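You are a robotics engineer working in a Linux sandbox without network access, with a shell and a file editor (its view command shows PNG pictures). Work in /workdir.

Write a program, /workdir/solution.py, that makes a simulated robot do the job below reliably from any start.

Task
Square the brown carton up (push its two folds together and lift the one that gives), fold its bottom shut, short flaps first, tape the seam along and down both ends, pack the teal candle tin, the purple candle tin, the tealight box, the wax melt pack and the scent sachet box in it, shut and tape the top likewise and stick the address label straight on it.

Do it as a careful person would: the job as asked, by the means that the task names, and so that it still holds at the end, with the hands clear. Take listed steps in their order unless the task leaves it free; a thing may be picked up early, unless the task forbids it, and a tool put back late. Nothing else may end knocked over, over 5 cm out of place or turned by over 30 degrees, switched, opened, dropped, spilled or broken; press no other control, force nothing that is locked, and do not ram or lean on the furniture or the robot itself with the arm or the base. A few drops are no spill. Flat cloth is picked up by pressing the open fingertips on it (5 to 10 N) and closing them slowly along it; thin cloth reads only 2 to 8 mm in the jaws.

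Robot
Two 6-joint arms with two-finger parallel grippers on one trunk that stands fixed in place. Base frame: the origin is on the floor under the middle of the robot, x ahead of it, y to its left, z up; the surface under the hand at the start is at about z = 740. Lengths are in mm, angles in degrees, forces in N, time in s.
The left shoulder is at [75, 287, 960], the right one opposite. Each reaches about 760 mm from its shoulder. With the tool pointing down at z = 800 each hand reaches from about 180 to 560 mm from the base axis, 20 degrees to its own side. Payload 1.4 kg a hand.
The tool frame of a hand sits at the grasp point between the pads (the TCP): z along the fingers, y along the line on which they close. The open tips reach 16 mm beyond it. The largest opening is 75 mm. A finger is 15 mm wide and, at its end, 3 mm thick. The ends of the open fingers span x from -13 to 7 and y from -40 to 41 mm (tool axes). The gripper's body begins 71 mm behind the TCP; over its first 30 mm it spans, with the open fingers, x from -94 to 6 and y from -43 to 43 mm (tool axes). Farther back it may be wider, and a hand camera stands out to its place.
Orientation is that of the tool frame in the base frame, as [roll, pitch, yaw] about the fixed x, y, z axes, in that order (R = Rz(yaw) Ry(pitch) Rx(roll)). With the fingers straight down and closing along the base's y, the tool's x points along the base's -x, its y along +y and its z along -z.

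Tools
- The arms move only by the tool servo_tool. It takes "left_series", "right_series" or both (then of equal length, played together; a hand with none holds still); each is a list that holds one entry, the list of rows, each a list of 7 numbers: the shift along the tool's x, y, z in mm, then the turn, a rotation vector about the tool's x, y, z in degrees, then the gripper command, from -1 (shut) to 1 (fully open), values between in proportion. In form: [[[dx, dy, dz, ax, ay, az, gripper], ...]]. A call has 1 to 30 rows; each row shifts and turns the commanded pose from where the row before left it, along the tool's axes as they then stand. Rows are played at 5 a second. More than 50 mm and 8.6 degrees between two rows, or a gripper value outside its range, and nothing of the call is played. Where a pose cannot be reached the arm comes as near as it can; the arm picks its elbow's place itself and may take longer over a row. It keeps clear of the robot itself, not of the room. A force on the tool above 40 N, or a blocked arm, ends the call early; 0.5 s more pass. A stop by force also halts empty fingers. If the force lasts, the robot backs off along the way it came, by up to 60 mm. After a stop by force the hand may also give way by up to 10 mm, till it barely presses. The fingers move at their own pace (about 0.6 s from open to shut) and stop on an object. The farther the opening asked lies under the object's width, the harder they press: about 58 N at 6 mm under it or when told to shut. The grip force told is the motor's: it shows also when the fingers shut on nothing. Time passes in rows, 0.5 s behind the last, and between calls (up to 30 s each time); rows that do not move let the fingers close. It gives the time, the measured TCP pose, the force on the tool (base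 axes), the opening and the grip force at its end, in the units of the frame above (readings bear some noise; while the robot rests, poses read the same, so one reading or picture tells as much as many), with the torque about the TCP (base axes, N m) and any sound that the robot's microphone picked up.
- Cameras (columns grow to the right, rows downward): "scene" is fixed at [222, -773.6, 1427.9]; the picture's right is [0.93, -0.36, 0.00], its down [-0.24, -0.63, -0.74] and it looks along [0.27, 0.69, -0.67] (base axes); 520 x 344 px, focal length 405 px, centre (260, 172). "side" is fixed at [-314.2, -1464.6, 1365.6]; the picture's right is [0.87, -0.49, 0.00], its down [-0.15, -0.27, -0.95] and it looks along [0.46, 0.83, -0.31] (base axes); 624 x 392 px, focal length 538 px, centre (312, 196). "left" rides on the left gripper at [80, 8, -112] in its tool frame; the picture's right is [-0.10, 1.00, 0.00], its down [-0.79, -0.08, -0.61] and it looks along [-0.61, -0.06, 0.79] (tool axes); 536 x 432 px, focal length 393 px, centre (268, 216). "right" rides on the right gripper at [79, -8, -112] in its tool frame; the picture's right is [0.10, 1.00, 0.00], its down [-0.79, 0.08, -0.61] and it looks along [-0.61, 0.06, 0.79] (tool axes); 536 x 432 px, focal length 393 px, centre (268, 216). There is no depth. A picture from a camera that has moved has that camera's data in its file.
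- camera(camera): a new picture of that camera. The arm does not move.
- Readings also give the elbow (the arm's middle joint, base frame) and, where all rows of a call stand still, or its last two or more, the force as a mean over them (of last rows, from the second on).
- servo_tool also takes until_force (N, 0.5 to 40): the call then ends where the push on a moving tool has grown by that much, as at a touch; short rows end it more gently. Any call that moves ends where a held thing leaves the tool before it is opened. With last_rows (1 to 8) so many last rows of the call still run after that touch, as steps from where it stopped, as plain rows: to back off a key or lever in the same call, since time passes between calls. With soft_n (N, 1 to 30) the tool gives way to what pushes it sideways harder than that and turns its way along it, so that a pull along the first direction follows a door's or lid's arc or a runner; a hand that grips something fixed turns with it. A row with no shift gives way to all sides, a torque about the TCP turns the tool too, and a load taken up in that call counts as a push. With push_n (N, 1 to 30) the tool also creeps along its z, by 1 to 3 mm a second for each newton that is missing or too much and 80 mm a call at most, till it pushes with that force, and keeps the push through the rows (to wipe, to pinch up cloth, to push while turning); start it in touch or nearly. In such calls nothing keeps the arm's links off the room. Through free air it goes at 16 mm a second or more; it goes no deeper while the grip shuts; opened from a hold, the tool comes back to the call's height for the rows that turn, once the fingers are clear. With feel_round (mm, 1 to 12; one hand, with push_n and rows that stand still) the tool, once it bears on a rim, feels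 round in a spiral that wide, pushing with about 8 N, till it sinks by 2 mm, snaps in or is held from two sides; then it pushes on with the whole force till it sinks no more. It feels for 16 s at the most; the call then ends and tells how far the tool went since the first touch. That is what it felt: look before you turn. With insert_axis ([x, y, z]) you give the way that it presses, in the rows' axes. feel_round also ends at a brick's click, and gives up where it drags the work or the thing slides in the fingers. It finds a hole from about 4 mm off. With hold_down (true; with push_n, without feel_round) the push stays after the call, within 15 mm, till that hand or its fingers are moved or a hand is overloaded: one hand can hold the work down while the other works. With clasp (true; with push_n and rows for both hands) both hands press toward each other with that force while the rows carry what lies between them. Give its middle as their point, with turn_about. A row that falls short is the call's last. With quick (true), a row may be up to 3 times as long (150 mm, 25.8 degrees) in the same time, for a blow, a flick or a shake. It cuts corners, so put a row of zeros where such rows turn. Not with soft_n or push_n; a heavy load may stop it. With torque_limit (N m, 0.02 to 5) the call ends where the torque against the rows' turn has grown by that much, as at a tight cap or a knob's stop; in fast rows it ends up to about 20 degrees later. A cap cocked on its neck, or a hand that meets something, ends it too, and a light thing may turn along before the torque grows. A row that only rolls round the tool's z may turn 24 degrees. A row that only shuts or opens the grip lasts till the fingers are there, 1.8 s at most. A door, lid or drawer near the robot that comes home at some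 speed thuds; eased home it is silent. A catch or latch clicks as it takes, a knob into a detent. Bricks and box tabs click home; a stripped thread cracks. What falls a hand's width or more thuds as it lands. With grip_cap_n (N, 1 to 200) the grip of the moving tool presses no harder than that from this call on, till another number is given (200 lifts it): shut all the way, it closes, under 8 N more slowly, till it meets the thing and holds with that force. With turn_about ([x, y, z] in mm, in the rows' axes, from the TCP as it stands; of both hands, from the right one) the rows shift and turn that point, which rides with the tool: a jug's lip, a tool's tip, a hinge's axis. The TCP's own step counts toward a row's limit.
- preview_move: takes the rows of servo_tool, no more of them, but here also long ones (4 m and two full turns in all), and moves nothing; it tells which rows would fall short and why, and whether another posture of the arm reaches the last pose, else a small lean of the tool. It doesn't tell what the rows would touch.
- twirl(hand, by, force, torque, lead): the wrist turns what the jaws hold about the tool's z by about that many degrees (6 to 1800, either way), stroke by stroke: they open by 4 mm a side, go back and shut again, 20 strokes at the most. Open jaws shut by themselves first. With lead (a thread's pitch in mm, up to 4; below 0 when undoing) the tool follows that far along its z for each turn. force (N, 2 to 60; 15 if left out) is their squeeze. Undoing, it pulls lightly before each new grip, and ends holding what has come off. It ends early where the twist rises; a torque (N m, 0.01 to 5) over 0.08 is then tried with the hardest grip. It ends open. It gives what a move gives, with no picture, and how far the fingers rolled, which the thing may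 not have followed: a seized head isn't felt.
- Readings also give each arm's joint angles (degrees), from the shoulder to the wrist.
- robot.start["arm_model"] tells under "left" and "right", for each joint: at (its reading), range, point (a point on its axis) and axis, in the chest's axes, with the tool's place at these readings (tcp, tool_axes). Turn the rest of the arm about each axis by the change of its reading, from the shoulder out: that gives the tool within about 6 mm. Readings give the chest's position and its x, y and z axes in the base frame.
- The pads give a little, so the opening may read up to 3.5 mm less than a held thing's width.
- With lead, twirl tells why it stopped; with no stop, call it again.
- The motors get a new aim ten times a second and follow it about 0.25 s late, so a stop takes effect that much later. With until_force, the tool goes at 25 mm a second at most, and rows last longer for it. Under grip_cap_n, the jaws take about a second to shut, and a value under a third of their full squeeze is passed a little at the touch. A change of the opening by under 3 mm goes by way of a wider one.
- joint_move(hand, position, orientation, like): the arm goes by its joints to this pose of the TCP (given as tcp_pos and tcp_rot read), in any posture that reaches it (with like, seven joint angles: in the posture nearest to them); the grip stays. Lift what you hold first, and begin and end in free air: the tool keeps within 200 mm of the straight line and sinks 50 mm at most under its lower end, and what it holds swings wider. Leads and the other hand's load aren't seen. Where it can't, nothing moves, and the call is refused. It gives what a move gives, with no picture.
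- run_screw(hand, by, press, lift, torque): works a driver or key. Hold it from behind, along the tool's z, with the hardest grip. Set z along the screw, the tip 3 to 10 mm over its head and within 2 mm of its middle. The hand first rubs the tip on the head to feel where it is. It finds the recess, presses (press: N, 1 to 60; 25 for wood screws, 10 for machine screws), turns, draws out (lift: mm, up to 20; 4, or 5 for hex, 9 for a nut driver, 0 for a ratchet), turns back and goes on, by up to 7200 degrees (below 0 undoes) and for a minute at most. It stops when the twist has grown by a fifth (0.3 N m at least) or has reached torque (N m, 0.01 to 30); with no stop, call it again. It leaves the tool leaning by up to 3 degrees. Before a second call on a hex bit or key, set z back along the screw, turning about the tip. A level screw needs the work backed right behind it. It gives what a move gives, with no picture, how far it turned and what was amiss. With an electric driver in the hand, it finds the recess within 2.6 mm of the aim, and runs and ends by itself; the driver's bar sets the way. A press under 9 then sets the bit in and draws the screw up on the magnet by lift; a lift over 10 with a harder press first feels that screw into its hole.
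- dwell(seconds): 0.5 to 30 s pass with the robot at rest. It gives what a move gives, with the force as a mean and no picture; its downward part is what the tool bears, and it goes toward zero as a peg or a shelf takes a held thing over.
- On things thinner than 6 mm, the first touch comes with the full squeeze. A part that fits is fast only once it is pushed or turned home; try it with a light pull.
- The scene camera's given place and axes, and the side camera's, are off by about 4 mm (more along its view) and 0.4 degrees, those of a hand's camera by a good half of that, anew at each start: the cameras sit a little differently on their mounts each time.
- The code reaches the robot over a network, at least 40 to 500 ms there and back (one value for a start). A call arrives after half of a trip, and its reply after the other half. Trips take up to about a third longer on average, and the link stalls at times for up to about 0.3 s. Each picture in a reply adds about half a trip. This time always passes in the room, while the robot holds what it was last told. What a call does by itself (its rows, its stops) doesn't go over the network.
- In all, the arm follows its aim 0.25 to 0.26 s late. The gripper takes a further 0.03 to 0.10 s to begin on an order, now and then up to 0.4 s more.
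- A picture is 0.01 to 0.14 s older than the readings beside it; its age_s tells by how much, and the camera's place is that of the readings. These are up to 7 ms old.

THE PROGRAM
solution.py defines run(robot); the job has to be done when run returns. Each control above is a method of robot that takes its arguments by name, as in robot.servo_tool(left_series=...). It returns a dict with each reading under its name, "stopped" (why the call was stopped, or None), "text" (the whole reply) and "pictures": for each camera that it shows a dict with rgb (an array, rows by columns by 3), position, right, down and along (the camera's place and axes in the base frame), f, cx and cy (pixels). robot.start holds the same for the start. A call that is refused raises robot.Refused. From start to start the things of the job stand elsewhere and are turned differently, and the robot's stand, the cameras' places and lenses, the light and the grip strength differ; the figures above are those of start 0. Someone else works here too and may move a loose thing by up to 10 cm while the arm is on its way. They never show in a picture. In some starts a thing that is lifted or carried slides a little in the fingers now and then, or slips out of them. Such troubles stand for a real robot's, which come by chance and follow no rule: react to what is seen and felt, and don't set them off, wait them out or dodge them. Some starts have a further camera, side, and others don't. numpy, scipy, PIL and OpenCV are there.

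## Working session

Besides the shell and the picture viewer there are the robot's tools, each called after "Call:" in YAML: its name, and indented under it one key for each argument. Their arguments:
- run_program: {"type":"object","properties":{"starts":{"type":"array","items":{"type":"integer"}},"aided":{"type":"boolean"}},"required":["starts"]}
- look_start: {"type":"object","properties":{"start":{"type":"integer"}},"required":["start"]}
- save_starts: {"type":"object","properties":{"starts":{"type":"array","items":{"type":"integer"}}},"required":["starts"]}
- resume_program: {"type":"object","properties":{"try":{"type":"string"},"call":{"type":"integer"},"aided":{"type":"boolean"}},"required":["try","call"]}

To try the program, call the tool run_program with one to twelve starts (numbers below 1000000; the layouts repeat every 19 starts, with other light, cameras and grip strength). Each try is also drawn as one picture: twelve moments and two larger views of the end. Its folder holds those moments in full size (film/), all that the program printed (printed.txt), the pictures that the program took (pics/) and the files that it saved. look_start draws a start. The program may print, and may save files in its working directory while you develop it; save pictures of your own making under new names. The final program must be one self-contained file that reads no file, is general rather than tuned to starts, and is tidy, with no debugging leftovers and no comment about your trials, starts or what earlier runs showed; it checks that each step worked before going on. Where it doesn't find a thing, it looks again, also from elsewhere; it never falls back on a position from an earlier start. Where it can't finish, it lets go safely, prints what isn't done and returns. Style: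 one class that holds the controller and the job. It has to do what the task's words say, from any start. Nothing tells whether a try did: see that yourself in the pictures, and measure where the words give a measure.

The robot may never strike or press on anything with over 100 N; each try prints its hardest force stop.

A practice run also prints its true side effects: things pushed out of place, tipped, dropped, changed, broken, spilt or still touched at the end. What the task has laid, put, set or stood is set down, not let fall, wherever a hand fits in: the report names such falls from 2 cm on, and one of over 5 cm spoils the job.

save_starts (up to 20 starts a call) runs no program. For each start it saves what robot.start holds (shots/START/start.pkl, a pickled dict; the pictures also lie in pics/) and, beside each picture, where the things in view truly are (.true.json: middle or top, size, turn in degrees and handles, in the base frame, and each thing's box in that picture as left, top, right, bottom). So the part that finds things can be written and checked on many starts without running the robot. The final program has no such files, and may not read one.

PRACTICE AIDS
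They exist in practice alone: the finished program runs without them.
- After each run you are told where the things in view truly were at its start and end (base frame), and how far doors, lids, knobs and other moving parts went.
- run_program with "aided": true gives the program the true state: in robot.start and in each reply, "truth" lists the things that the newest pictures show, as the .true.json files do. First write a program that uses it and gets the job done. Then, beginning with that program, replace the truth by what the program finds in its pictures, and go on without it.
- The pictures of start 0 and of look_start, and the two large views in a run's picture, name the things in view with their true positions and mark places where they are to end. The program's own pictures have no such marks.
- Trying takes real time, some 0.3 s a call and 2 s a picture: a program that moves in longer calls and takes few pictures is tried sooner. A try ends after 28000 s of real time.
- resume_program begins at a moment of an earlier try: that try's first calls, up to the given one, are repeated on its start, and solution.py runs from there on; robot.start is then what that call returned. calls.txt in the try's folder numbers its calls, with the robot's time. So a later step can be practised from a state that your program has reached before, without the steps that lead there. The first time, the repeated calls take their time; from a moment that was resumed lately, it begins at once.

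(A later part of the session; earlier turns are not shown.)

```bash
cd /workdir; cat src/f_carton.py src/h_job.py
```

```text
    # Flaps

    def folding(self, short, starts, ends, radii, asides, stances=STANCES):
        """Takes the free hands to two opposite flaps. Returns their paths for folding them and for letting them go.

        For the left and the right flap there are the angles from and to which it goes and the finger's distance
        from its crease. asides is the range for where along the creases the fingers push.
        """
        shares = np.concatenate([[0, 0], np.linspace(0, 1, 9), [0.8, 0.62, 0.45]])
        gaps = vec(35, 20, *[4] * 10, 12, 30)
        angles = np.array([start + (end - start) * shares for start, end in zip(starts, ends)])

        def make(aside, *stances):
            paths = {}
            for k, hand in enumerate(HANDS):
                outward = rz(self.places[CARTON][2] + 90 * short + 90 * SIDE[hand])
                flap = outward @ ry(-angles[k])
                hinge = self.on_carton(0, 0, -4 * short) + outward[:, 0] * (HALF_LONG if short else HALF_WIDE)
                tips = hinge + radii[k] * flap[..., 2] + gaps[:, None] * flap[..., 0]
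                tips[0] += (100 - radii[k]) * UP
                lean = outward @ ry(stances[6 + k] * (0.5 - shares) * (ends[k] > starts[k])) @ outward.T
                paths[hand] = at_tip(tips + SIDE[hand] * aside[..., None] * outward[:, 1],
                                     lean @ tool(*stances[3 * k:3 * k + 3]))
            return {hand: path for hand, path in paths.items() if hand not in self.holding}

        def touched():
            return standing_blocks(self.places[CARTON], self.top,
                                   *((tuple(angles), 0) if short else (90, tuple(angles[::-1]))))

        self.blocks[CARTON] = standing_blocks(self.places[CARTON], self.top,
                                              *((starts, 0) if short else (90, starts[::-1])))
        return spelled(make, self.approach(CARTON, make, [asides, *stances] + [(-20, 10, 70)] * 2,
                                           lambda: self.obstacles(CARTON), touched, None))

    def fold(self, paths):
        """Folds flaps along their paths; a hand that holds the carton keeps it in its place."""
        still = {hand: [self.pose(hand)] * 8 for hand in self.holding}
        self.play({hand: path[1:3] for hand, path in paths.items()}, step=15)
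        lag = self.follow({**still, **{hand: path[3:11] for hand, path in paths.items()}}, 14)
        self.log('held', round(lag))

    def keep_down(self, hand, path, force):
        """Presses on a folded flap, which also keeps the carton from sliding."""
        self.move(hand, pushing(hand, path[10], -force * UP), step=5)
        self.holding.add(hand)

    def let_go(self, paths):
        self.play({hand: path[10:] for hand, path in paths.items()}, step=10)
        self.holding -= set(paths)
        self.log('let go')

    def shut_bottom(self):
        """Folds the short flaps far in and holds them, so that they spring back to level, and then the long ones.

        The left hand is open at first: its two fingers keep the loose walls square.
        """
        yaw = self.places[CARTON][2]
        self.grip.update(left=OPEN, right=0)
        paths = self.folding(True, (0, 0), (155, 155), (48, 48), (-15, 0, 15),
                             [(yaw - 1, yaw, yaw + 1), (0, 25, 60), (-1, 0, 1), *STANCES[3:]])
        self.fold(paths)
        self.wait(15)
        self.let_go(paths)
        self.grip['left'] = 0
        paths = self.folding(False, (0, 0), (90, 90), (50, 50), (-45, 0, 45))
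        self.fold(paths)
        self.wait(8)
        self.let_go(paths)
        self.reshape((153, self.top, 50))

    def shut_top(self):
        """Folds the flaps over the goods. These stop the left short flap early, so it is held till a long one is on it."""
        self.grip.update(left=0, right=0)
        short = self.folding(True, (0, 0), (135, 155), (48, 48), (-45, -40, -35))
        self.fold(short)
        self.wait(15)
        self.keep_down('left', short['left'], 12)
        self.let_go({'right': short.pop('right')})
        near = self.folding(False, (0, 0), (0, 90), (42, 62), (-45, 0, 45))
        self.fold(near)
        self.keep_down('right', near['right'], 13)
        self.let_go(short)
        far = self.folding(False, (0, 90), (90, 90), (60, 60), (0, 55, 75))
        self.fold(far)
        self.wait(8)
        self.let_go({**near, **far})
        self.reshape((153, self.top, 50))

    # The tape gun

    def gun_pose(self, place, mount, height=0):
        """The pose in which a hand holds the gun that lies at a place.

        The mount tells where on the handle the hand grips, and its yaw and pitch against the gun.
        """
        along, yaw, pitch = mount
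        return within(place, along, GUN_GRIP[1], GUN_HEIGHT + height), tool(place[2] + yaw, pitch)

    def take_gun(self, mounts, goal=None):
        """Takes the gun with a mount from these ranges, so that it can be laid down at the goal."""
        def make(*mount):
            places = np.repeat([self.places[GUN], self.places[GUN] if goal is None else goal], 2, 0).T
            return {'right': self.gun_pose(places, mount, vec(70, 0, 0, 60))}

        self.mount = self.approach(GUN, make, mounts, lambda: self.obstacles('table', GUN),
                                   lambda: self.blocks['table'], 52, ['right'])
        self.settle('right', self.gun_pose(self.places[GUN], self.mount, 50))
        self.move('right', self.gun_pose(self.places[GUN], self.mount), step=15)
        self.set_grip('right', 0, rest=2, grip_cap_n=200)
        self.log('gun', self.width('right'))
        grip, rot = vec(self.mount[0], *GUN_GRIP[1:]), tool(*self.mount[1:])
        self.held['right'] = np.column_stack([(GUN_BALLS[:, :3] - grip) @ rot, GUN_BALLS[:, 3]])
        self.weight['right'] = (GUN_CENTRE - grip) @ rot
        del self.blocks[GUN]
        self.shift('right', 30 * UP, step=15)

    def lay_gun(self, place):
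        """Lays the gun down at a place."""
        down = self.gun_pose(place, self.mount)
        self.settle_over('right', down, 30)
        self.move('right', down, step=10)
        self.held['right'] = self.weight['right'] = None
        self.move('right', down)
        self.set_grip('right', 52)
        self.shift('right', 70 * UP, step=20)
        self.note(GUN, place)

    def move_gun(self, goal):
        self.take_gun([(-125, -42, -41), (-1, 0, 1), (-10, 5, 52)], goal)
        self.lay_gun(goal)

    def ready_gun(self):
        """Lays the gun so that the hand can take it in the grip that tapes."""
        if (np.abs(self.places[GUN] - self.ready) > (25, 25, 5)).any():
            self.move_gun(self.ready)

    def taping(self, along, height, lean, push=0, press=0):
        """The aim that has the gun's roller at this point of the seam, where it exerts these forces."""
        yaw = self.places[CARTON][2]
        rot = gun_rotation(yaw, lean) @ tool(*self.mount[1:])
        roller = self.on_carton(along, 0, height)
        pose = roller - rot @ self.roller, rot
        return loaded('right', pose, (roller, rz(yaw) @ vec(push, 0, -press))) if push or press else pose

    def align_roller(self):
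        """Finds with the left camera where the roller truly is, by the tape that runs round it."""
        self.roller = (ROLLER - GUN_GRIP) @ tool(*self.mount[1:])
        self.travel('right', self.taping(150, 25, 0))
        for _ in range(3):
            self.settle('right', self.taping(145, 20, 0))
            view = self.look('left')
            pos, rot = self.pose('right')
            spots = points(*np.meshgrid(np.arange(-35, 6, 5), -12, np.arange(-70, 71), indexing='ij'))[:, 0]
            spots = pos + (self.roller + spots @ tool(*self.mount[1:])) @ rot.T
            taped = np.nan_to_num(sample(view, coloured(view, 'tape'), spots), nan=0.4).mean(0)
            marks = np.convolve(taped, [-1] * 10 + [1] * 48 + [-1] * 10, 'same')
            off = marks.argmax() - 70.5
            self.log('roller', off, marks.max().round(1))
            if marks.max() < 15:
                raise Slipped
            self.roller += vec(0, 0, off) @ tool(*self.mount[1:])
            if abs(off) < 4:
                return

    def roll(self, *aim):
        """Leads the roller to an aim of taping and steers it back to the seam. Returns where it has got to."""
        if self.move('right', self.taping(*aim), step=8):
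            raise Failed('the tape gun was stopped')
        axes = rz(self.places[CARTON][2])
        pos, rot = self.pose('right')
        along, across, height = (pos + rot @ self.roller - self.on_carton(0, 0, 0)) @ axes
        self.sag['right'] -= 0.4 * np.clip(across, -5, 5) * axes[:, 1]
        self.log('roll', vec(*aim).round(1), vec(along, across, height).round(), self.force('right') @ axes, self.state.get('heard', '')[:8])
        return along, height

    def heard(self, sound):
        return sound in self.state.get('heard', '')

    def hold_flaps(self):
        """Presses both long flaps down with the left hand's open fingers."""
        def make(pitch, along):
            return {'left': at_tip(self.on_carton(along, 0, vec(75, 20, 3)), tool(self.places[CARTON][2], pitch))}

        numbers = self.approach(CARTON, make, [(37, 40, 43), (-65, -60, -50)], lambda: self.obstacles(CARTON),
                                lambda: [], OPEN)
        above, low, down = spelled(make, numbers)['left']
        self.settle('left', above)
        self.move('left', low, step=10)
        self.set_grip('left', 50)
        self.move('left', pushing('left', down, -6 * UP), pushing('left', down, -19 * UP), step=5)
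        self.holding.add('left')
        self.reshape((153, self.top, 90))
        self.find_seam()
        self.log('down')
        return down

    def find_seam(self):
        """Corrects the carton's place by the line that the left camera sees between the pressed flaps."""
        view = self.look('left')
        along, across = np.arange(-90, 91, 6), np.arange(-30, 30.1, 0.5)
        shade = sample(view, view.hsv[..., 2], self.on_carton(along[:, None], across, CARD))
        lines = np.minimum(np.nan_to_num(np.abs(shade / ndimage.median_filter(shade, (1, 21)) - 1)), 0.15)
        middles, slopes = np.meshgrid(np.arange(-20, 20.1, 0.5), np.arange(-0.1, 0.101, 0.005))
        columns = np.round(2 * (middles[..., None] + slopes[..., None] * along - across[0])).astype(int)
        marks = lines[np.arange(len(along)), columns].mean(-1)
        middle, slope = middles.flat[marks.argmax()], slopes.flat[marks.argmax()]
        self.log('seam', middle, np.degrees(slope).round(1), marks.max().round(3), np.median(marks).round(3))
        if marks.max() > 3 * np.median(marks):
            self.note(CARTON, vec(*self.on_carton(0, middle, 0)[:2], self.places[CARTON][2] + np.degrees(slope)))

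    def hold_aside(self, down):
        """Takes the left hand out of the gun's way, to press on the carton beside the seam."""
        path = [self.taping(*row) for row in filled(TAPING, 2)]

        def make(along, *stance):
            pos, rot = at_tip(self.on_carton(along, 60, 3 + np.zeros(len(path))), tool(*stance))
            return {'left': (pos, rot), 'right': tuple(np.array(parts) + 0 * like for parts, like
                                                       in zip(zip(*path), (pos, rot)))}

        numbers, _ = self.plan(make, [(-85, -20, 50), (-110, -35, 30), (0, 25, 60), (-75, -30, 10)],
                               self.obstacles(CARTON), self.blocks[CARTON], 0)
        aside = spelled(make, numbers)['left'][0]
        back = -rz(self.places[CARTON][2])[:, 0]
        self.move('left', down, shifted(down, 22 * UP + 5 * back), shifted(down, 42 * UP + 30 * back), step=10)
        self.gather({'left': shifted(aside, 30 * UP)})
        self.move('left', aside, pushing('left', aside, -18 * UP), step=8)
        return aside

    def tape_up(self):
        """Lays the tape up the right end and over its edge. Returns the height at which the roller runs on the top.

        The push is eased at the edge, where the soft arm would else shoot on over the top.
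        """
        self.settle('right', self.taping(145, -68, 0), step=15)
        self.roll(125, -68, 0, -1)
        wall = self.roll(120, -68, 0, -2.5)[0]
        for height in (-68, -44, -21):
            self.roll(wall - 3, height, 0, -5.5)
        for height in (-21, *range(-10, 35, 4)):
            along, level = self.roll(wall, height, 0, -2.3)
            if along < wall - 14:
                break
        level = self.roll(along, level, 3, 0, 6)[1]
        for lift in (0, 4, 8):
            along, height = self.roll(45, level + lift, 12, 0, 6.5)
            if along < 65:
                return height
        raise Failed('the tape gun did not get over the edge')

    def tape_down(self, level):
        """Lays the tape along the top and down the left end, and tilts the gun till its blade cuts it."""
        for along, _, lean in filled(TAPING[:4], 2)[1:]:
            level = self.roll(along, level, lean, 0, 6.5)[1]
        for along in range(-91, -135, -4):
            wall, height = self.roll(along, level, lean, 0, 6.5)
            if height < level - 14:
                break
        push = 5.5
        for height in np.linspace(height, level - 85, 4):
            wall = self.roll(wall, height, lean, push)[0]
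            push += 0.8 * (not self.heard('rip'))
        for lean in range(56, 15, -6):
            self.roll(wall, height, lean, push)
            if self.heard('snap'):
                break
        self.move('right', self.taping(wall - 30, height + 10, 45), step=12)

    def tape(self):
        """Tapes the seam and both its ends, while the left hand holds the carton."""
        down = self.hold_flaps()
        self.take_gun([(-43, -42, -41), (179, 180, 181), (-16, -15, -14)])
        self.align_roller()
        level = self.tape_up()
        self.holding.add('right')
        aside = self.hold_aside(down)
        self.tape_down(level)
        self.move('left', aside, shifted(aside, 40 * UP), step=15)
        self.holding.clear()
        self.log('taped')
        self.park('left')
        self.lay_gun(self.places[GUN])

    # The job

    def bring(self, goal, height=0):
        """Takes the carton to a place, unless it is there. A squared one is clasped at this height."""
        for tries in range(4):
            for hand in HANDS:
                self.park(hand)
            if not self.spot(CARTON, [self.look('scene')]):
                self.seek(CARTON)
            if (np.abs(self.places[CARTON] - goal) < vec(12, 15, 3) * (1 + tries / 2)).all():
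                return
            if height:
                self.shove(goal, (0, height))
            else:
                self.drag(goal)
        raise Failed('the carton could not be brought to its place')

    def prepare(self):
        self.survey()
        self.gun_home = self.places[GUN]
        self.lay_out()
        self.log('layout', self.front, self.flat, self.work, self.final, self.places[CARTON], self.places[LABEL], self.places[GUN])

    def square_up(self):
        self.clear_zone()
        for hardest in (25, 31, 31, 37):
            self.bring(self.flat)
            if self.square(hardest):
                return
        raise Failed('the carton does not open')

    def upend(self):
        if cramped(self.flat):
            self.bring(self.work, 15)
        skew = self.turn_over(TUBE, UPENDED)
        for _ in range(4):
            if abs(skew) < 8:
                return
            self.true_up(skew)
            skew = self.inspect(UPENDED)[1]
        raise Failed('the carton does not stay square')

    def seal(self, place):
        self.ready_gun()
        self.bring(place, 0.55 * self.top)
        self.tape()

    def right_way_up(self):
        self.turn_over((153, 177, 90), LYING)
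        self.turn_over(LYING, UPRIGHT)

    def work_through(self, first=0):
        steps = [('survey', self.prepare), ('square', self.square_up), ('upend', self.upend),
                 ('shut', self.shut_bottom), ('tape', lambda: self.seal(self.work)), ('upright', self.right_way_up),
                 *((name.split()[0], lambda name=name: self.pack(name)) for name in GOODS),
                 ('shut2', self.shut_top), ('tape2', lambda: self.seal(self.final))]
        for name, step in steps[first:]:
            step()
            self.save(name)
```

```bash
cd /workdir; cat src/e_square.py src/d_goods.py
```

```text
    # Making the carton up

    def free_places(self, name, needs, places, dislike=0):
        """These places, those in front that are near the first and keep some points on the table and clear of things."""
        spots = within(places.T[..., None], *needs)
        room = clearance(spots, 0, self.obstacles('table', name, *GOODS))
        overhang = self.front - np.where(needs[2] < 20, spots[..., 0], 999).min(1)
        cost = np.linalg.norm((places - places[0]) * (1, 1, 3), axis=1) + dislike
        return places[(cost + 12 * np.maximum(25 - room, 0) + 4 * np.maximum(overhang, 0)).argsort()]

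    def lay_out(self):
        """Chooses the places for the work, for its end and for squaring the carton, and the zone that they take up."""
        turning = np.hstack([area((-80, 80), (-50, 50), 10), area((-100, 100), (-75, 140), 25),
                             area((-150, 150), (-100, 60), 40)])
        taping = np.hstack([turning, area((-220, -110), (-32, 32), 50), area((110, 200), (-32, 32), 40)])
        out = np.clip(self.front - 310, 0, 50)
        places = grid((400 + out, -160 + out, 0), [(390, 450), (-230, -110), (-1, 1)])
        places[:, 2] += -56 + 0.06 * (places[:, 0] - 400) + 0.1 * np.minimum(places[:, 1] + 170, 0)
        self.work = self.free_places(CARTON, taping, places)[0]
        self.final = self.free_places(CARTON, taping, grid((435, -200, -64), [(425, 450), (-235, -175), (-67, -62)]))[0]
        gun = area((-170, 165), (-70, 65), 25)
        self.ready = self.free_places(GUN, gun, grid((max(400, self.front + 70), -600, 34),
                                                     [(350, 430), (-640, -570), (28, 40)]))[0]
        hands = area((-325, 280), (-40, 95), 20)
        self.flat = self.flat_place(hands)
        swept = [within(self.work, *turning), within(self.flat, *hands), within(self.places[GUN], *gun),
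                 within(self.ready, *gun), within(self.work, *area((-30, 150), (140, 260), 0))]
        swept += [within(place, *area((-181, 181), (-125, 125), 0)) for place in self.between(self.flat, (0, 0.5, 1)).T]
        self.zone = cKDTree(np.vstack(swept)[:, :2])

    def flat_place(self, hands):
        """A place at which the hands have room to square the carton, with few of the goods at the points they pass."""
        places = grid((max(self.front + 100, 375), -215, -88), [(285, 435), (-320, -200), (-98, -78)], 6)
        spots = within(places.T[..., None], *hands)
        dislike = 70 * cramped(places.T) + 70 * sum(clearance(spots, 0, self.blocks[name]) < 15 for name in GOODS)
        places = self.free_places(CARTON, area((-181, 181), (-60, 125), 10), places, dislike)
        stances = np.array([(yaw, pitch) * 2 for yaw in (-8, 0, 8) for pitch in (0, 12, 25)]).T[..., None]
        marks = [self.rate(self.opening(place)[0](*stances), self.obstacles('table', CARTON, *GOODS),
                           self.blocks['table'], 0).min(0).max() for place in places]
        return places[np.minimum(marks, 0.7).argmax()]

    def reshape(self, form, skew=0):
        """Takes note of the carton's form."""
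        self.top = form[1]
        self.shapes[CARTON] = 'brown', [carton(*form, skew)]
        self.note(CARTON, self.places[CARTON])

    def on_carton(self, along, across, height):
        """A point given along the seam, across it and above the carton's upper creases."""
        return within(self.places[CARTON], along, across, self.top + height)

    def inspect(self, *forms):
        """Finds the squared carton. Tells which of these forms it has, and by how much its ends are off square."""
        last = self.places[CARTON]
        self.blocks[CARTON] = [block(within(last, 0, 0, 0), rz(last[2]), (130, 130, 255))]
        for hand in HANDS:
            self.park(hand)
        scene = self.look('scene')
        for hand, stance in (('left', (-20, 35, 0)), ('right', (0, 30, 0)), ('left', (20, 20, 0))):
            views = [scene, self.peek(hand, within(last, 0, 0, 110), 500, stance)]
            self.park(hand)
            finds = []
            for form in forms:
                def shape(numbers):
                    return placed([carton(*form, numbers[3])], numbers)

                found = consensus([scene], 'brown', [carton(*form, 0)], self.behind)
                for guess in [last] + [place for _, place in found[:1]]:
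                    guess = vec(*guess, 0)
                    for numbers in (fit(views, 'brown', shape, guess, (50, 30, 10, 4)),
                                    fit(views, 'brown', shape, fit([scene], 'brown', shape, guess), (15, 8, 4))):
                        finds.append((match(views, 'brown', shape(numbers))[0], form, numbers))
            agreed, form, (x, y, yaw, skew) = max(finds, key=lambda find: find[0])
            self.log('inspect', form, vec(x, y, yaw, skew).round(1), np.round([find[0] for find in finds], 2))
            for view in views: cv2.imwrite(f's{view.call:03d}_{view.name}.jpg', __import__('aid').draw(view, [shape((x, y, yaw, skew))]))
            if agreed > 0.55:
                self.places[CARTON] = vec(x, y, last[2] + wrap(yaw - last[2], 180))
                self.reshape(form, skew)
                return form, skew
        raise Failed('the carton does not have the form that it should have')

    def stand_up(self, before, after):
        """Takes the lying carton by its upper near flap and stands it at the place of work, that end up."""
        tilts = vec(0, 0, 10, 20, 32, 44, 56, 68, 80, 90, 90, 90)
        turns = tilts + vec(18, 18, 8, 0, 0, 1, 2, 3, 3, 3, 3, 3)
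        lifts = vec(0, 0, 0, 6, *[14] * 6, 3, 3)
        backs = vec(65, *[0] * 10, 75)
        shares = np.clip((tilts - 20) / 60, 0, 1)

        def frames():
            first, last = (vec(*within(place, 0, across, 0)[:2], place[2])
                           for place, across in ((self.places[CARTON], before[0] / 2), (self.work, -HALF_WIDE)))
            edges = first[:, None] + np.outer(last - first, shares)
            return within(edges, 0, 0, lifts), rz(edges[2]), rz(edges[2]) @ rx(-tilts)

        def make(along, pitch):
            edge, level, tilted = frames()
            flap = level @ rx(90 - turns)
            rot = flap @ tool(0, pitch)
            pinch = edge + tilted @ vec(0, -after[1], 151) + along[..., None] * level[..., 0] + 52 * flap[..., 2]
            return {'left': (pinch - backs[:, None] * rot[..., 2], rot)}

        def touched():
            edge, _, tilted = frames()
            return [block(edge + tilted @ vec(0, 15 - before[0] / 2, 76), tilted, (107, before[0] / 2 - 15, 76))]

        path = spelled(make, self.approach(CARTON, make, [(-55, -10, 30), (10, 35, 55)],
                                           lambda: self.obstacles(CARTON), touched, OPEN))['left']
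        self.move('left', path[1], step=15)
        self.set_grip('left', 0, rest=2, grip_cap_n=200)
        self.log('pinched', self.width('left'))
        if self.width('left') > 1:
            self.move('left', *path[2:10], step=20)
            self.settle('left', path[9])
            self.log('up')
            self.move('left', path[10], step=5)
            self.log('down')
            self.note(CARTON, self.work)
        self.set_grip('left', 50)
        self.shift('left', -75 * self.aim['left'][1][:, 2], step=20)

    def turn_over(self, before, after):
        """Tips the carton a quarter turn away from the robot. Tells by how much its ends are off square then."""
        for _ in range(4):
            if after == LYING:
                self.shove(self.work, (-55, 90), (before[0], after[0]))
            else:
                self.stand_up(before, after)
            form, skew = self.inspect(after, before)
            if form == after:
                return skew
        raise Failed('the carton could not be turned over')

    def true_up(self, skew):
        """Turns the standing carton's right end by its flap till the walls stay square. The left hand backs it."""
        farthest = -64 if skew > 0 else 2
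        skews = np.concatenate([[skew], np.linspace(skew, farthest, 7), [farthest / 2, 0, 0]])
        heights, gaps = vec(102, 42, *[44] * 7, 42, 102), vec(35, 10, 6, 4, 2, 0, -2, -2, 2, 6, 35)
        front = -HALF_WIDE * cos(skews)

        def places():
            yaws = self.places[CARTON][2] + 0.5 * np.minimum(skews, 0) * (skew > 0)
            return *within((*self.on_carton(-30, front[0], 0)[:2], yaws), 30, -front, 0).T[:2], yaws

        def make(aside, pitch, *stance):
            ends = places()[2] + 90 - skews
            pinch = within(places(), HALF_LONG, 0, self.top + heights) + aside[..., None] * rz(ends)[..., 0]
            return {'left': at_tip(within(places(), -30, front - gaps, self.top - 10), tool(*stance)),
                    'right': (pinch, tool(ends, pitch))}

        def touched():
            return [block(within(places(), 0, front, 126), rz(places()[2]), (170, 2, 126))]

        ranges = [(-30, 0, 10), (-10, 35, 50), (-100, -45, 40), (5, 30, 65), (-10, 35, 70)]
        paths = spelled(make, self.approach(CARTON, make, ranges, lambda: self.obstacles(CARTON), touched, 0))
        self.set_grip('right', 56)
        self.play({hand: path[1:2] for hand, path in paths.items()}, step=15)
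        self.set_grip('right', 0, rest=2, grip_cap_n=200)
        self.log('pinched', self.width('right'))
        self.play({hand: path[2:8] for hand, path in paths.items()}, step=15)
        self.log('bent')
        self.wait(2)
        self.play({hand: path[8:10] for hand, path in paths.items()}, step=15)
        self.log('back')
        self.set_grip('right', 56)
        self.play({hand: path[10:] for hand, path in paths.items()}, step=20)

    def feel_level(self, poses):
        """Lowers hands to these poses and on till they touch. Returns how much higher that is."""
        self.play({hand: [shifted(pose, 9 * UP)] for hand, pose in poses.items()}, step=15)
        met = self.feel(dict.fromkeys(poses, -3 * UP), 9, 2)
        return {hand: (met[hand] - tip_of(pose))[2] if met else 0.0 for hand, pose in poses.items()}

    def between(self, goal, shares):
        """The x, y and yaw of places on the carton's way to a goal."""
        return self.places[CARTON][:, None] + np.outer(goal - self.places[CARTON], shares)

    def drag(self, goal):
        """Presses the right hand's open fingers on the flat carton and draws it to a place."""
        shares, heights = vec(0, 0, 0.25, 0.5, 0.75, 1, 1), vec(70, 9, 9, 9, 9, 9, 70)

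        def make(along, across, yaw, pitch):
            places = self.between(goal, shares)
            return {'right': at_tip(within(places, along, across, heights), tool(places[2] + yaw, pitch))}

        numbers = self.approach(CARTON, make, [(-110, 0, 110), (-70, 0, 70), (0, 90, 180), (-10, 10, 40)],
                                lambda: self.obstacles('table', CARTON), lambda: [], OPEN)
        path = spelled(make, numbers)['right']
        level = self.feel_level({'right': path[1]})['right']
        pull = capped(path[5][0] - path[1][0], 15) / 5
        self.move('right', *[pushing('right', shifted(pose, level * UP), share * pull - 9 * UP)
                             for pose, share in zip(path[1:6], shares[1:] > 0)], step=15)
        self.log('dragged', level, self.lag('right'))
        self.move('right', shifted(self.pose('right'), 8 * UP), path[6], step=15)
        self.note(CARTON, goal)

    def shove(self, goal, clasp, spans=(0, 0)):
        """Clasps the squared carton at its ends and takes it to a place.

        clasp is a point on the ends: across the carton and over the table. With spans, which tell how far it
        spans across before and after, it is tipped over its far edge on the way.
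        """
        angles = vec(0, 0, 0, 15, 30, 45, 57, 68, 79, 90, 90, 90)
        shares = np.minimum(angles / (0.7 * heading(vec(clasp[1], spans[0] / 2 - clasp[0])) if spans[0] else 79), 1)
        out = HALF_LONG + vec(40, 20, *[3] * 8, 30, 45)
        rise = vec(70, 0, 0, 0, 0, 0, -1, -2, -3, -3, 0, 60) if spans[0] else vec(70, 0, 0, *[4] * 6, 1, 1, 60)
        angles *= spans[0] > 0

        def make(*stances):
            places = self.between(goal, shares)
            near = clasp[0] - spans[0] / 2
            across = near * cos(angles) + clasp[1] * sin(angles) + spans[0] / 2 - shares * sum(spans) / 2
            height = clasp[1] * cos(angles) - near * sin(angles) + rise + 1.5
            return {hand: at_tip(within(places, -SIDE[hand] * out, across + 5 * (angles == 90), height),
                                 rz(places[2] + 90) @ rx(-SIDE[hand] * stances[3 * k])
                                 @ tool(*stances[3 * k + 1:3 * k + 3])) for k, hand in enumerate(HANDS)}

        def touched():
            places, height = self.between(goal, shares), self.shapes[CARTON][1][0][:, 2].max() + spans[0] / 2
            return [block(within(places, 0, 0, 0), rz(places[2]), (HALF_LONG, 150, height)), *self.blocks['table']]

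        paths = spelled(make, self.approach(CARTON, make, [(30, 38, 65), (-30, 0, 30), (-20, 0, 35)] * 2,
                                            lambda: self.obstacles('table', CARTON), touched, 0))
        along = rz(self.between(goal, shares)[2])[..., 0]
        self.play({hand: paths[hand][1:2] for hand in HANDS}, step=15)
        met = self.feel({hand: 5 * SIDE[hand] * along[0] for hand in HANDS}, 8, 3.5)
        if not met:
            self.play({hand: paths[hand][1::-1] for hand in HANDS}, step=15)
            return
        offsets = {hand: (met[hand] - tip_of(paths[hand][2])) @ along[0] for hand in HANDS}
        self.log('met', __import__('dev').f1(offsets.values()))
        spare = (offsets['right'] - offsets['left']) / 2
        aims = {}
        for hand in HANDS:
            shifts = offsets[hand] * (1 - shares) - SIDE[hand] * spare * shares
            paths[hand] = [shifted(pose, shift * way) for pose, shift, way in zip(paths[hand], shifts, along)]
            aims[hand] = [pushing(hand, pose, SIDE[hand] * 5.0 * way + 0.4 * UP)
                          for pose, way in zip(paths[hand], along)]
        self.play({hand: aims[hand][2:10] for hand in HANDS}, step=12)
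        self.log('shoved', round(self.span() - 2 * HALF_LONG, 1))
        self.play({hand: paths[hand][9:] for hand in HANDS}, step=15)
        self.log('released')
        self.note(CARTON, goal)

    def span(self):
        return np.linalg.norm(self.tip('left') - self.tip('right'))

    def squeeze(self, left, right, force, down=2.0):
        """Pushes the fingertips toward each other from these poses, the left ones also down on the table."""
        line = tip_of(right) - tip_of(left)
        line *= force / np.linalg.norm(line)
        return self.play({'left': [pushing('left', left, line - down * UP)],
                          'right': [pushing('right', right, -line)]}, step=12)

    def opening(self, place=None, ends=(0, 0)):
        """The maker of the paths that square the carton, and its ranges. ends tells how far its folds are off."""
        rolls = {'left': np.interp(OPENING, (45, 100, 112), (-28, -45, -58)),
                 'right': np.interp(OPENING, (15, 50, 80, 100, 112), (33, 5, 0, -15, -35))}
        rolls['left'][12:] = -30
        rolls['right'][12:] = -35
        beyond = np.interp(OPENING, (15, 50, 80, 100, 105), (0, 7, 7, 14, 20))
        beyond[12:] = 15
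        left = np.array([[-196, 70], [-196, 2]] + [[-186, 3]] * 10 + [[-300, 90]] * 7)
        right = np.stack([29 + 150 * cos(OPENING), 7 + 150 * sin(OPENING)], -1)
        right[:2] = (198, 70), (198, 2)

        def make(*stances):
            flat = self.places[CARTON] if place is None else place
            paths = {}
            for k, (hand, tips) in enumerate((('left', left), ('right', right))):
                rot = rz(flat[2] + 90) @ rx(rolls[hand]) @ tool(*stances[2 * k:2 * k + 2])
                tips = within(flat, tips[:, 0] + ends[k], 0, tips[:, 1])
                paths[hand] = at_tip(tips + (hand == 'right') * beyond[:, None] * rot[..., 2], rot)
            return paths

        return make, [(-12, 0, 12), (-5, 0, 30)] * 2

    def square(self, hardest):
        """Pushes the flat carton's folds together, lifts the right one and leads it over till the walls stay square.

        The fingertips meet the folds with their edges, which lets the folds turn. Returns whether the carton opened.
        """
        make, ranges = self.opening()
        numbers = self.approach(CARTON, make, ranges, lambda: self.obstacles('table', CARTON),
                                lambda: self.blocks['table'], 0)
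        paths = spelled(make, numbers)
        place = self.places[CARTON]
        along = rz(place[2])[:, 0]
        levels = self.feel_level({hand: paths[hand][1] for hand in HANDS})
        self.log('levels', __import__('dev').f1(levels.values()))
        stop = shifted(paths['left'][1], levels['left'] * UP)
        fold = shifted(paths['right'][1], (levels['right'] + 4) * UP)
        self.move('left', pushing('left', stop, -3 * UP))
        self.move('right', shifted(fold, 6 * UP), fold)
        met = self.feel({'right': -5 * along}, 12, 5)
        if not met:
            self.play({hand: paths[hand][1::-1] for hand in HANDS}, step=15)
            return False
        met = met['right']
        self.log('met', met)
        ends = (self.tip('left') - within(place, -184, 0, 0)) @ along, (met - within(place, 184, 0, 0)) @ along
        fold = shifted(fold, (met - tip_of(fold)) @ along * along)
        self.settle('right', shifted(fold, 7 * along))
        self.move('right', shifted(fold, -2 * along))
        lifted = shifted(fold, 25 * UP)
        for pose, force in ((fold, 4), (fold, 7), (lifted, 7), *((lifted, f) for f in range(10, hardest, 3)), (lifted, 12)):
            self.squeeze(stop, pose, force)
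        shut = self.span()
        paths = spelled(self.opening(place, ends)[0], numbers)
        for k in range(2, 10):
            self.squeeze(paths['left'][k], paths['right'][k], np.interp(OPENING[k], (20, 45, 70), (13, 9, 5)), 3)
            if OPENING[k] == 45 and self.span() > shut - 12:
                self.squeeze(stop, fold, 4)
                self.play({hand: paths[hand][1::-1] for hand in HANDS}, step=15)
                return False
        for k in (10, 11):
            self.play({'left': [paths['left'][k]], 'right': [pushing('right', paths['right'][k], -2 * along - 2.5 * UP)]},
                      step=12)
        pos, rot = paths['left'][11]
        self.play({'left': [(pos - 52 * along + 15 * UP, rot), paths['left'][12]],
                   'right': [pushing('right', paths['right'][k], -along - 4 * UP) for k in (11, 12)]}, step=20)
        self.move('right', *[pushing('right', pose, -3 * UP) for pose in paths['right'][13:16]], step=10)
        self.log('over')
        self.wait(2)
        self.move('right', *paths['right'][16:], step=12)
        self.shift('right', 40 * UP + 30 * along)
        self.log('squared')
        self.places[CARTON] = vec(*within(place, ends[0] - 60, 0, 0)[:2], place[2])
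        self.reshape(TUBE)
        return True

    # The goods

    def free_spot(self, hand, name, near):
        """The point nearest to another at which a hand can put a thing down outside the carton's zone, or None."""
        radius = self.radius(name)
        spots = points(*np.meshgrid(np.arange(self.front + radius + 5, self.behind, 10),
                                    np.arange(-600, self.left_edge - radius - 5, 10)), TABLE + 15).reshape(-1, 3)
        reach = np.linalg.norm(spots[:, :2] - (60, 300 * SIDE[hand]), axis=1)
        room = clearance(spots[:, None], radius, self.obstacles(name, 'table'))
        able = (reach > 230) & (reach < 570) & (room > 8) & (self.zone.query(spots[:, :2])[0] > radius + 10)
        cost = np.linalg.norm(spots[:, :2] - near, axis=1) + 6 * np.maximum(30 - room, 0) + 3 * np.maximum(reach - 480, 0)
        return spots[able][cost[able].argmin(), :2] if able.any() else None

    def radius(self, name):
        return np.linalg.norm(self.shapes[name][1][0][:, :2], axis=1).max()

    def size(self, name):
        return np.ptp(self.shapes[name][1][0], axis=0)

    def gripping(self, name, base, rot, pitch, offset):
        """The pose of a hand that holds one of the goods, which stands on this point and is turned like this."""
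        tips = base + np.asarray(offset)[..., None] * rot[..., 0] + max(self.size(name)[2] - 24, 8) * rot[..., 2]
        return at_tip(tips, rot @ tool(0, pitch))

    def outline(self, name, *grip):
        """Balls at the corners of a held thing, in tool axes."""
        pos, rot = self.gripping(name, 0, np.eye(3), *grip)
        corners = self.shapes[name][1][0]
        corners = corners[::1 if len(corners) == 8 else 3]
        return np.column_stack([(corners - pos) @ rot, np.full(len(corners), 3)])

    def carrying(self, hand, name, goal=(), grip=None):
        """The maker of the paths, and its ranges, for taking one of the goods and putting it down at a goal.

        The goal has x, y and, if that matters, a yaw. The grip, if given, is a pitch and an offset.
        """
        length, width, _ = self.size(name)

        def make(pitch, offset, *yaws):
            poses = []
            for place, yaw in zip((self.places[name], goal), yaws):
                if length > width + 1 and len(place) > 2:
                    yaw = yaw - wrap(yaw - place[2], 180)
                pos, rot = self.gripping(name, points(*place[:2], TABLE + vec(70, 0)), rz(yaw), pitch, offset)
                poses.append((pos, np.broadcast_to(rot, pos.shape + (3,))))
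            return {hand: tuple(np.concatenate(parts, 1) for parts in zip(*poses))}

        play = max((length - width) / 2, 0.1)
        ranges = [(value - 0.1, value, value + 0.1) for value in grip] if grip else [(-45, 5, 60), (-play, 0, play)]
        towards = [heading(vec(*place[:2]) - (60, 300 * SIDE[hand])) for place in (self.places[name], goal) if len(place)]
        return make, ranges + [(toward - 150, toward, toward + 150) for toward in towards]

    def ease(self, hand, name, *purpose):
        """The mark for carrying one of the goods."""
        return self.plan(*self.carrying(hand, name, *purpose), self.obstacles('table', name),
                         self.blocks['table'], min(self.size(name)[1] + 24, OPEN))[1]

    def take(self, hand, name, *purpose):
        """Takes one of the goods and lifts it. Returns the path that was planned for carrying it."""
        width = self.size(name)[1]
        make, ranges = self.carrying(hand, name, *purpose)
        numbers = self.approach(name, make, ranges, lambda: self.obstacles('table', name),
                                lambda: self.blocks['table'], min(width + 24, OPEN), [hand])
        path = spelled(make, numbers)[hand]
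        self.settle(hand, shifted(path[1], 50 * UP))
        if self.move(hand, path[1], step=20, until_force=15):
            raise Slipped
        self.set_grip(hand, 0, rest=4, grip_cap_n=30)
        self.log('took', name, self.width(hand))
        if abs(self.width(hand) - width) > 7:
            raise Slipped
        self.held[hand] = self.outline(name, *numbers[:2])
        del self.blocks[name]
        self.move(hand, path[0], step=25)
        return path

    def put(self, hand, name, pose):
        """Lowers one of the goods till it stands, and opens the fingers a little."""
        if not self.move(hand, shifted(pose, 3 * UP), step=20, until_force=10):
            self.feel({hand: -3 * UP}, 6, 1.5)
        self.log('put', name, self.lag(hand))
        self.held[hand] = None
        self.set_grip(hand, self.size(name)[1] + 9)

    def retrace(self, hand, name):
        """Finds again a thing that a hand has let go or lost."""
        self.held[hand] = None
        self.set_grip(hand, min(self.size(name)[1] + 14, OPEN))
        if self.tip(hand)[2] < TABLE + 60:
            self.shift(hand, 70 * UP, step=25)
        self.note(name, self.places[name])
        if not self.spot(name, [self.look(hand)]):
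            self.seek(name)

    def carry(self, hand, name, goal):
        """Takes one of the goods to a goal on the table."""
        try:
            _, grasp, _, down = self.take(hand, name, goal)
            self.settle_over(hand, down, 50)
            self.put(hand, name, down)
            self.places[name] = vec(*goal[:2], self.places[name][2] + heading(down[1][:, 1]) - heading(grasp[1][:, 1]))
        except Slipped:
            self.places[name] = vec(*self.tip(hand)[:2], self.places[name][2])
        self.retrace(hand, name)

    def settle_over(self, hand, pose, height):
        """Takes a hand through free air to exactly this high over a pose."""
        self.travel(hand, (pose[0] + height * UP, pose[1]), step=30)
        self.settle(hand, (pose[0] + height * UP, pose[1]))

    def set_aside(self, name, near):
        """Takes one of the goods to a free spot near a point, with the hand that has more room for it."""
        choices = []
        for hand in HANDS:
            goal = self.free_spot(hand, name, near)
            if goal is not None:
                choices.append((min(self.ease(hand, name, goal), 0.5) - np.linalg.norm(goal - near) / 1000, hand, goal))
        if not choices:
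            raise Failed(f'there is no free spot for the {name}')
        _, hand, goal = max(choices, key=lambda choice: choice[0])
        self.carry(hand, name, goal)
        self.park(hand)

    def clear_zone(self):
        """Takes the goods out of the zone in which the carton is made up."""
        for _ in range(10):
            gaps = {name: self.zone.query(self.places[name][:2])[0] - self.radius(name) for name in GOODS}
            name = min(gaps, key=gaps.get)
            if gaps[name] > 2:
                return
            self.set_aside(name, self.places[name][:2])
        raise Failed('the table could not be cleared for the carton')

    def stage(self, name, grip):
        """Puts one of the goods where the right hand can take it in the grip that packs."""
        def make(x, y, yaw):
            return {'right': self.gripping(name, points(x, y, TABLE + vec(70, 0)), rz(yaw), *grip)}

        nearest = max(self.front + 45, 250)
        self.held['right'] = self.outline(name, *grip)
        goal, _ = self.plan(make, [(nearest, nearest + 10, 470), (-40, 50, 170), (-70, 140, 175)],
                            self.obstacles('table', name), self.blocks['table'], OPEN)
        self.held['right'] = None
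        hand = max(HANDS, key=lambda hand: self.ease(hand, name, goal))
        self.carry(hand, name, goal)
        if hand == 'left':
            self.park(hand)

    def stowing(self, name):
        """The right hand's way down into the carton with one of the goods.

        The hand fits in only near the middle of the carton's length. It leans so that the fingers keep off the wall.
        """
        along, across, height, roll = SLOTS[name]
        lifts = vec(200 - height, 150 - height, 95, 50, 25, 0)
        shares = np.interp(lifts, (50, lifts[0]), (0, 1))
        rots = rz(self.places[CARTON][2]) @ rx(roll + shares * (12 - roll)) @ rz(180 * (along > 0))
        bases = within(self.places[CARTON], along, across + shares * (18 - across),
                       height + lifts + self.size(name)[1] / 2 * sin(abs(roll)))
        return list(zip(*self.gripping(name, bases, rots, *packing_grip(name))))

    def pack(self, name):
        """Sets one of the goods down in its slot in the carton."""
        grip = packing_grip(name)
        for _ in range(3):
            if self.ease('right', name, (), grip) > 0.5:
                break
            self.stage(name, grip)
        self.take('right', name, (), grip)
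        self.settle_over('right', self.stowing(name)[0], 10)
        self.spot(CARTON, [self.look('right')])
        path = self.stowing(name)
        self.settle('right', path[0])
        self.move('right', *path[1:4], step=20)
        self.log('in', self.lag('right'))
        self.put('right', name, path[-1])
        self.move('right', *path[::-1], step=20)
        self.log('out')
        self.look('right')
```

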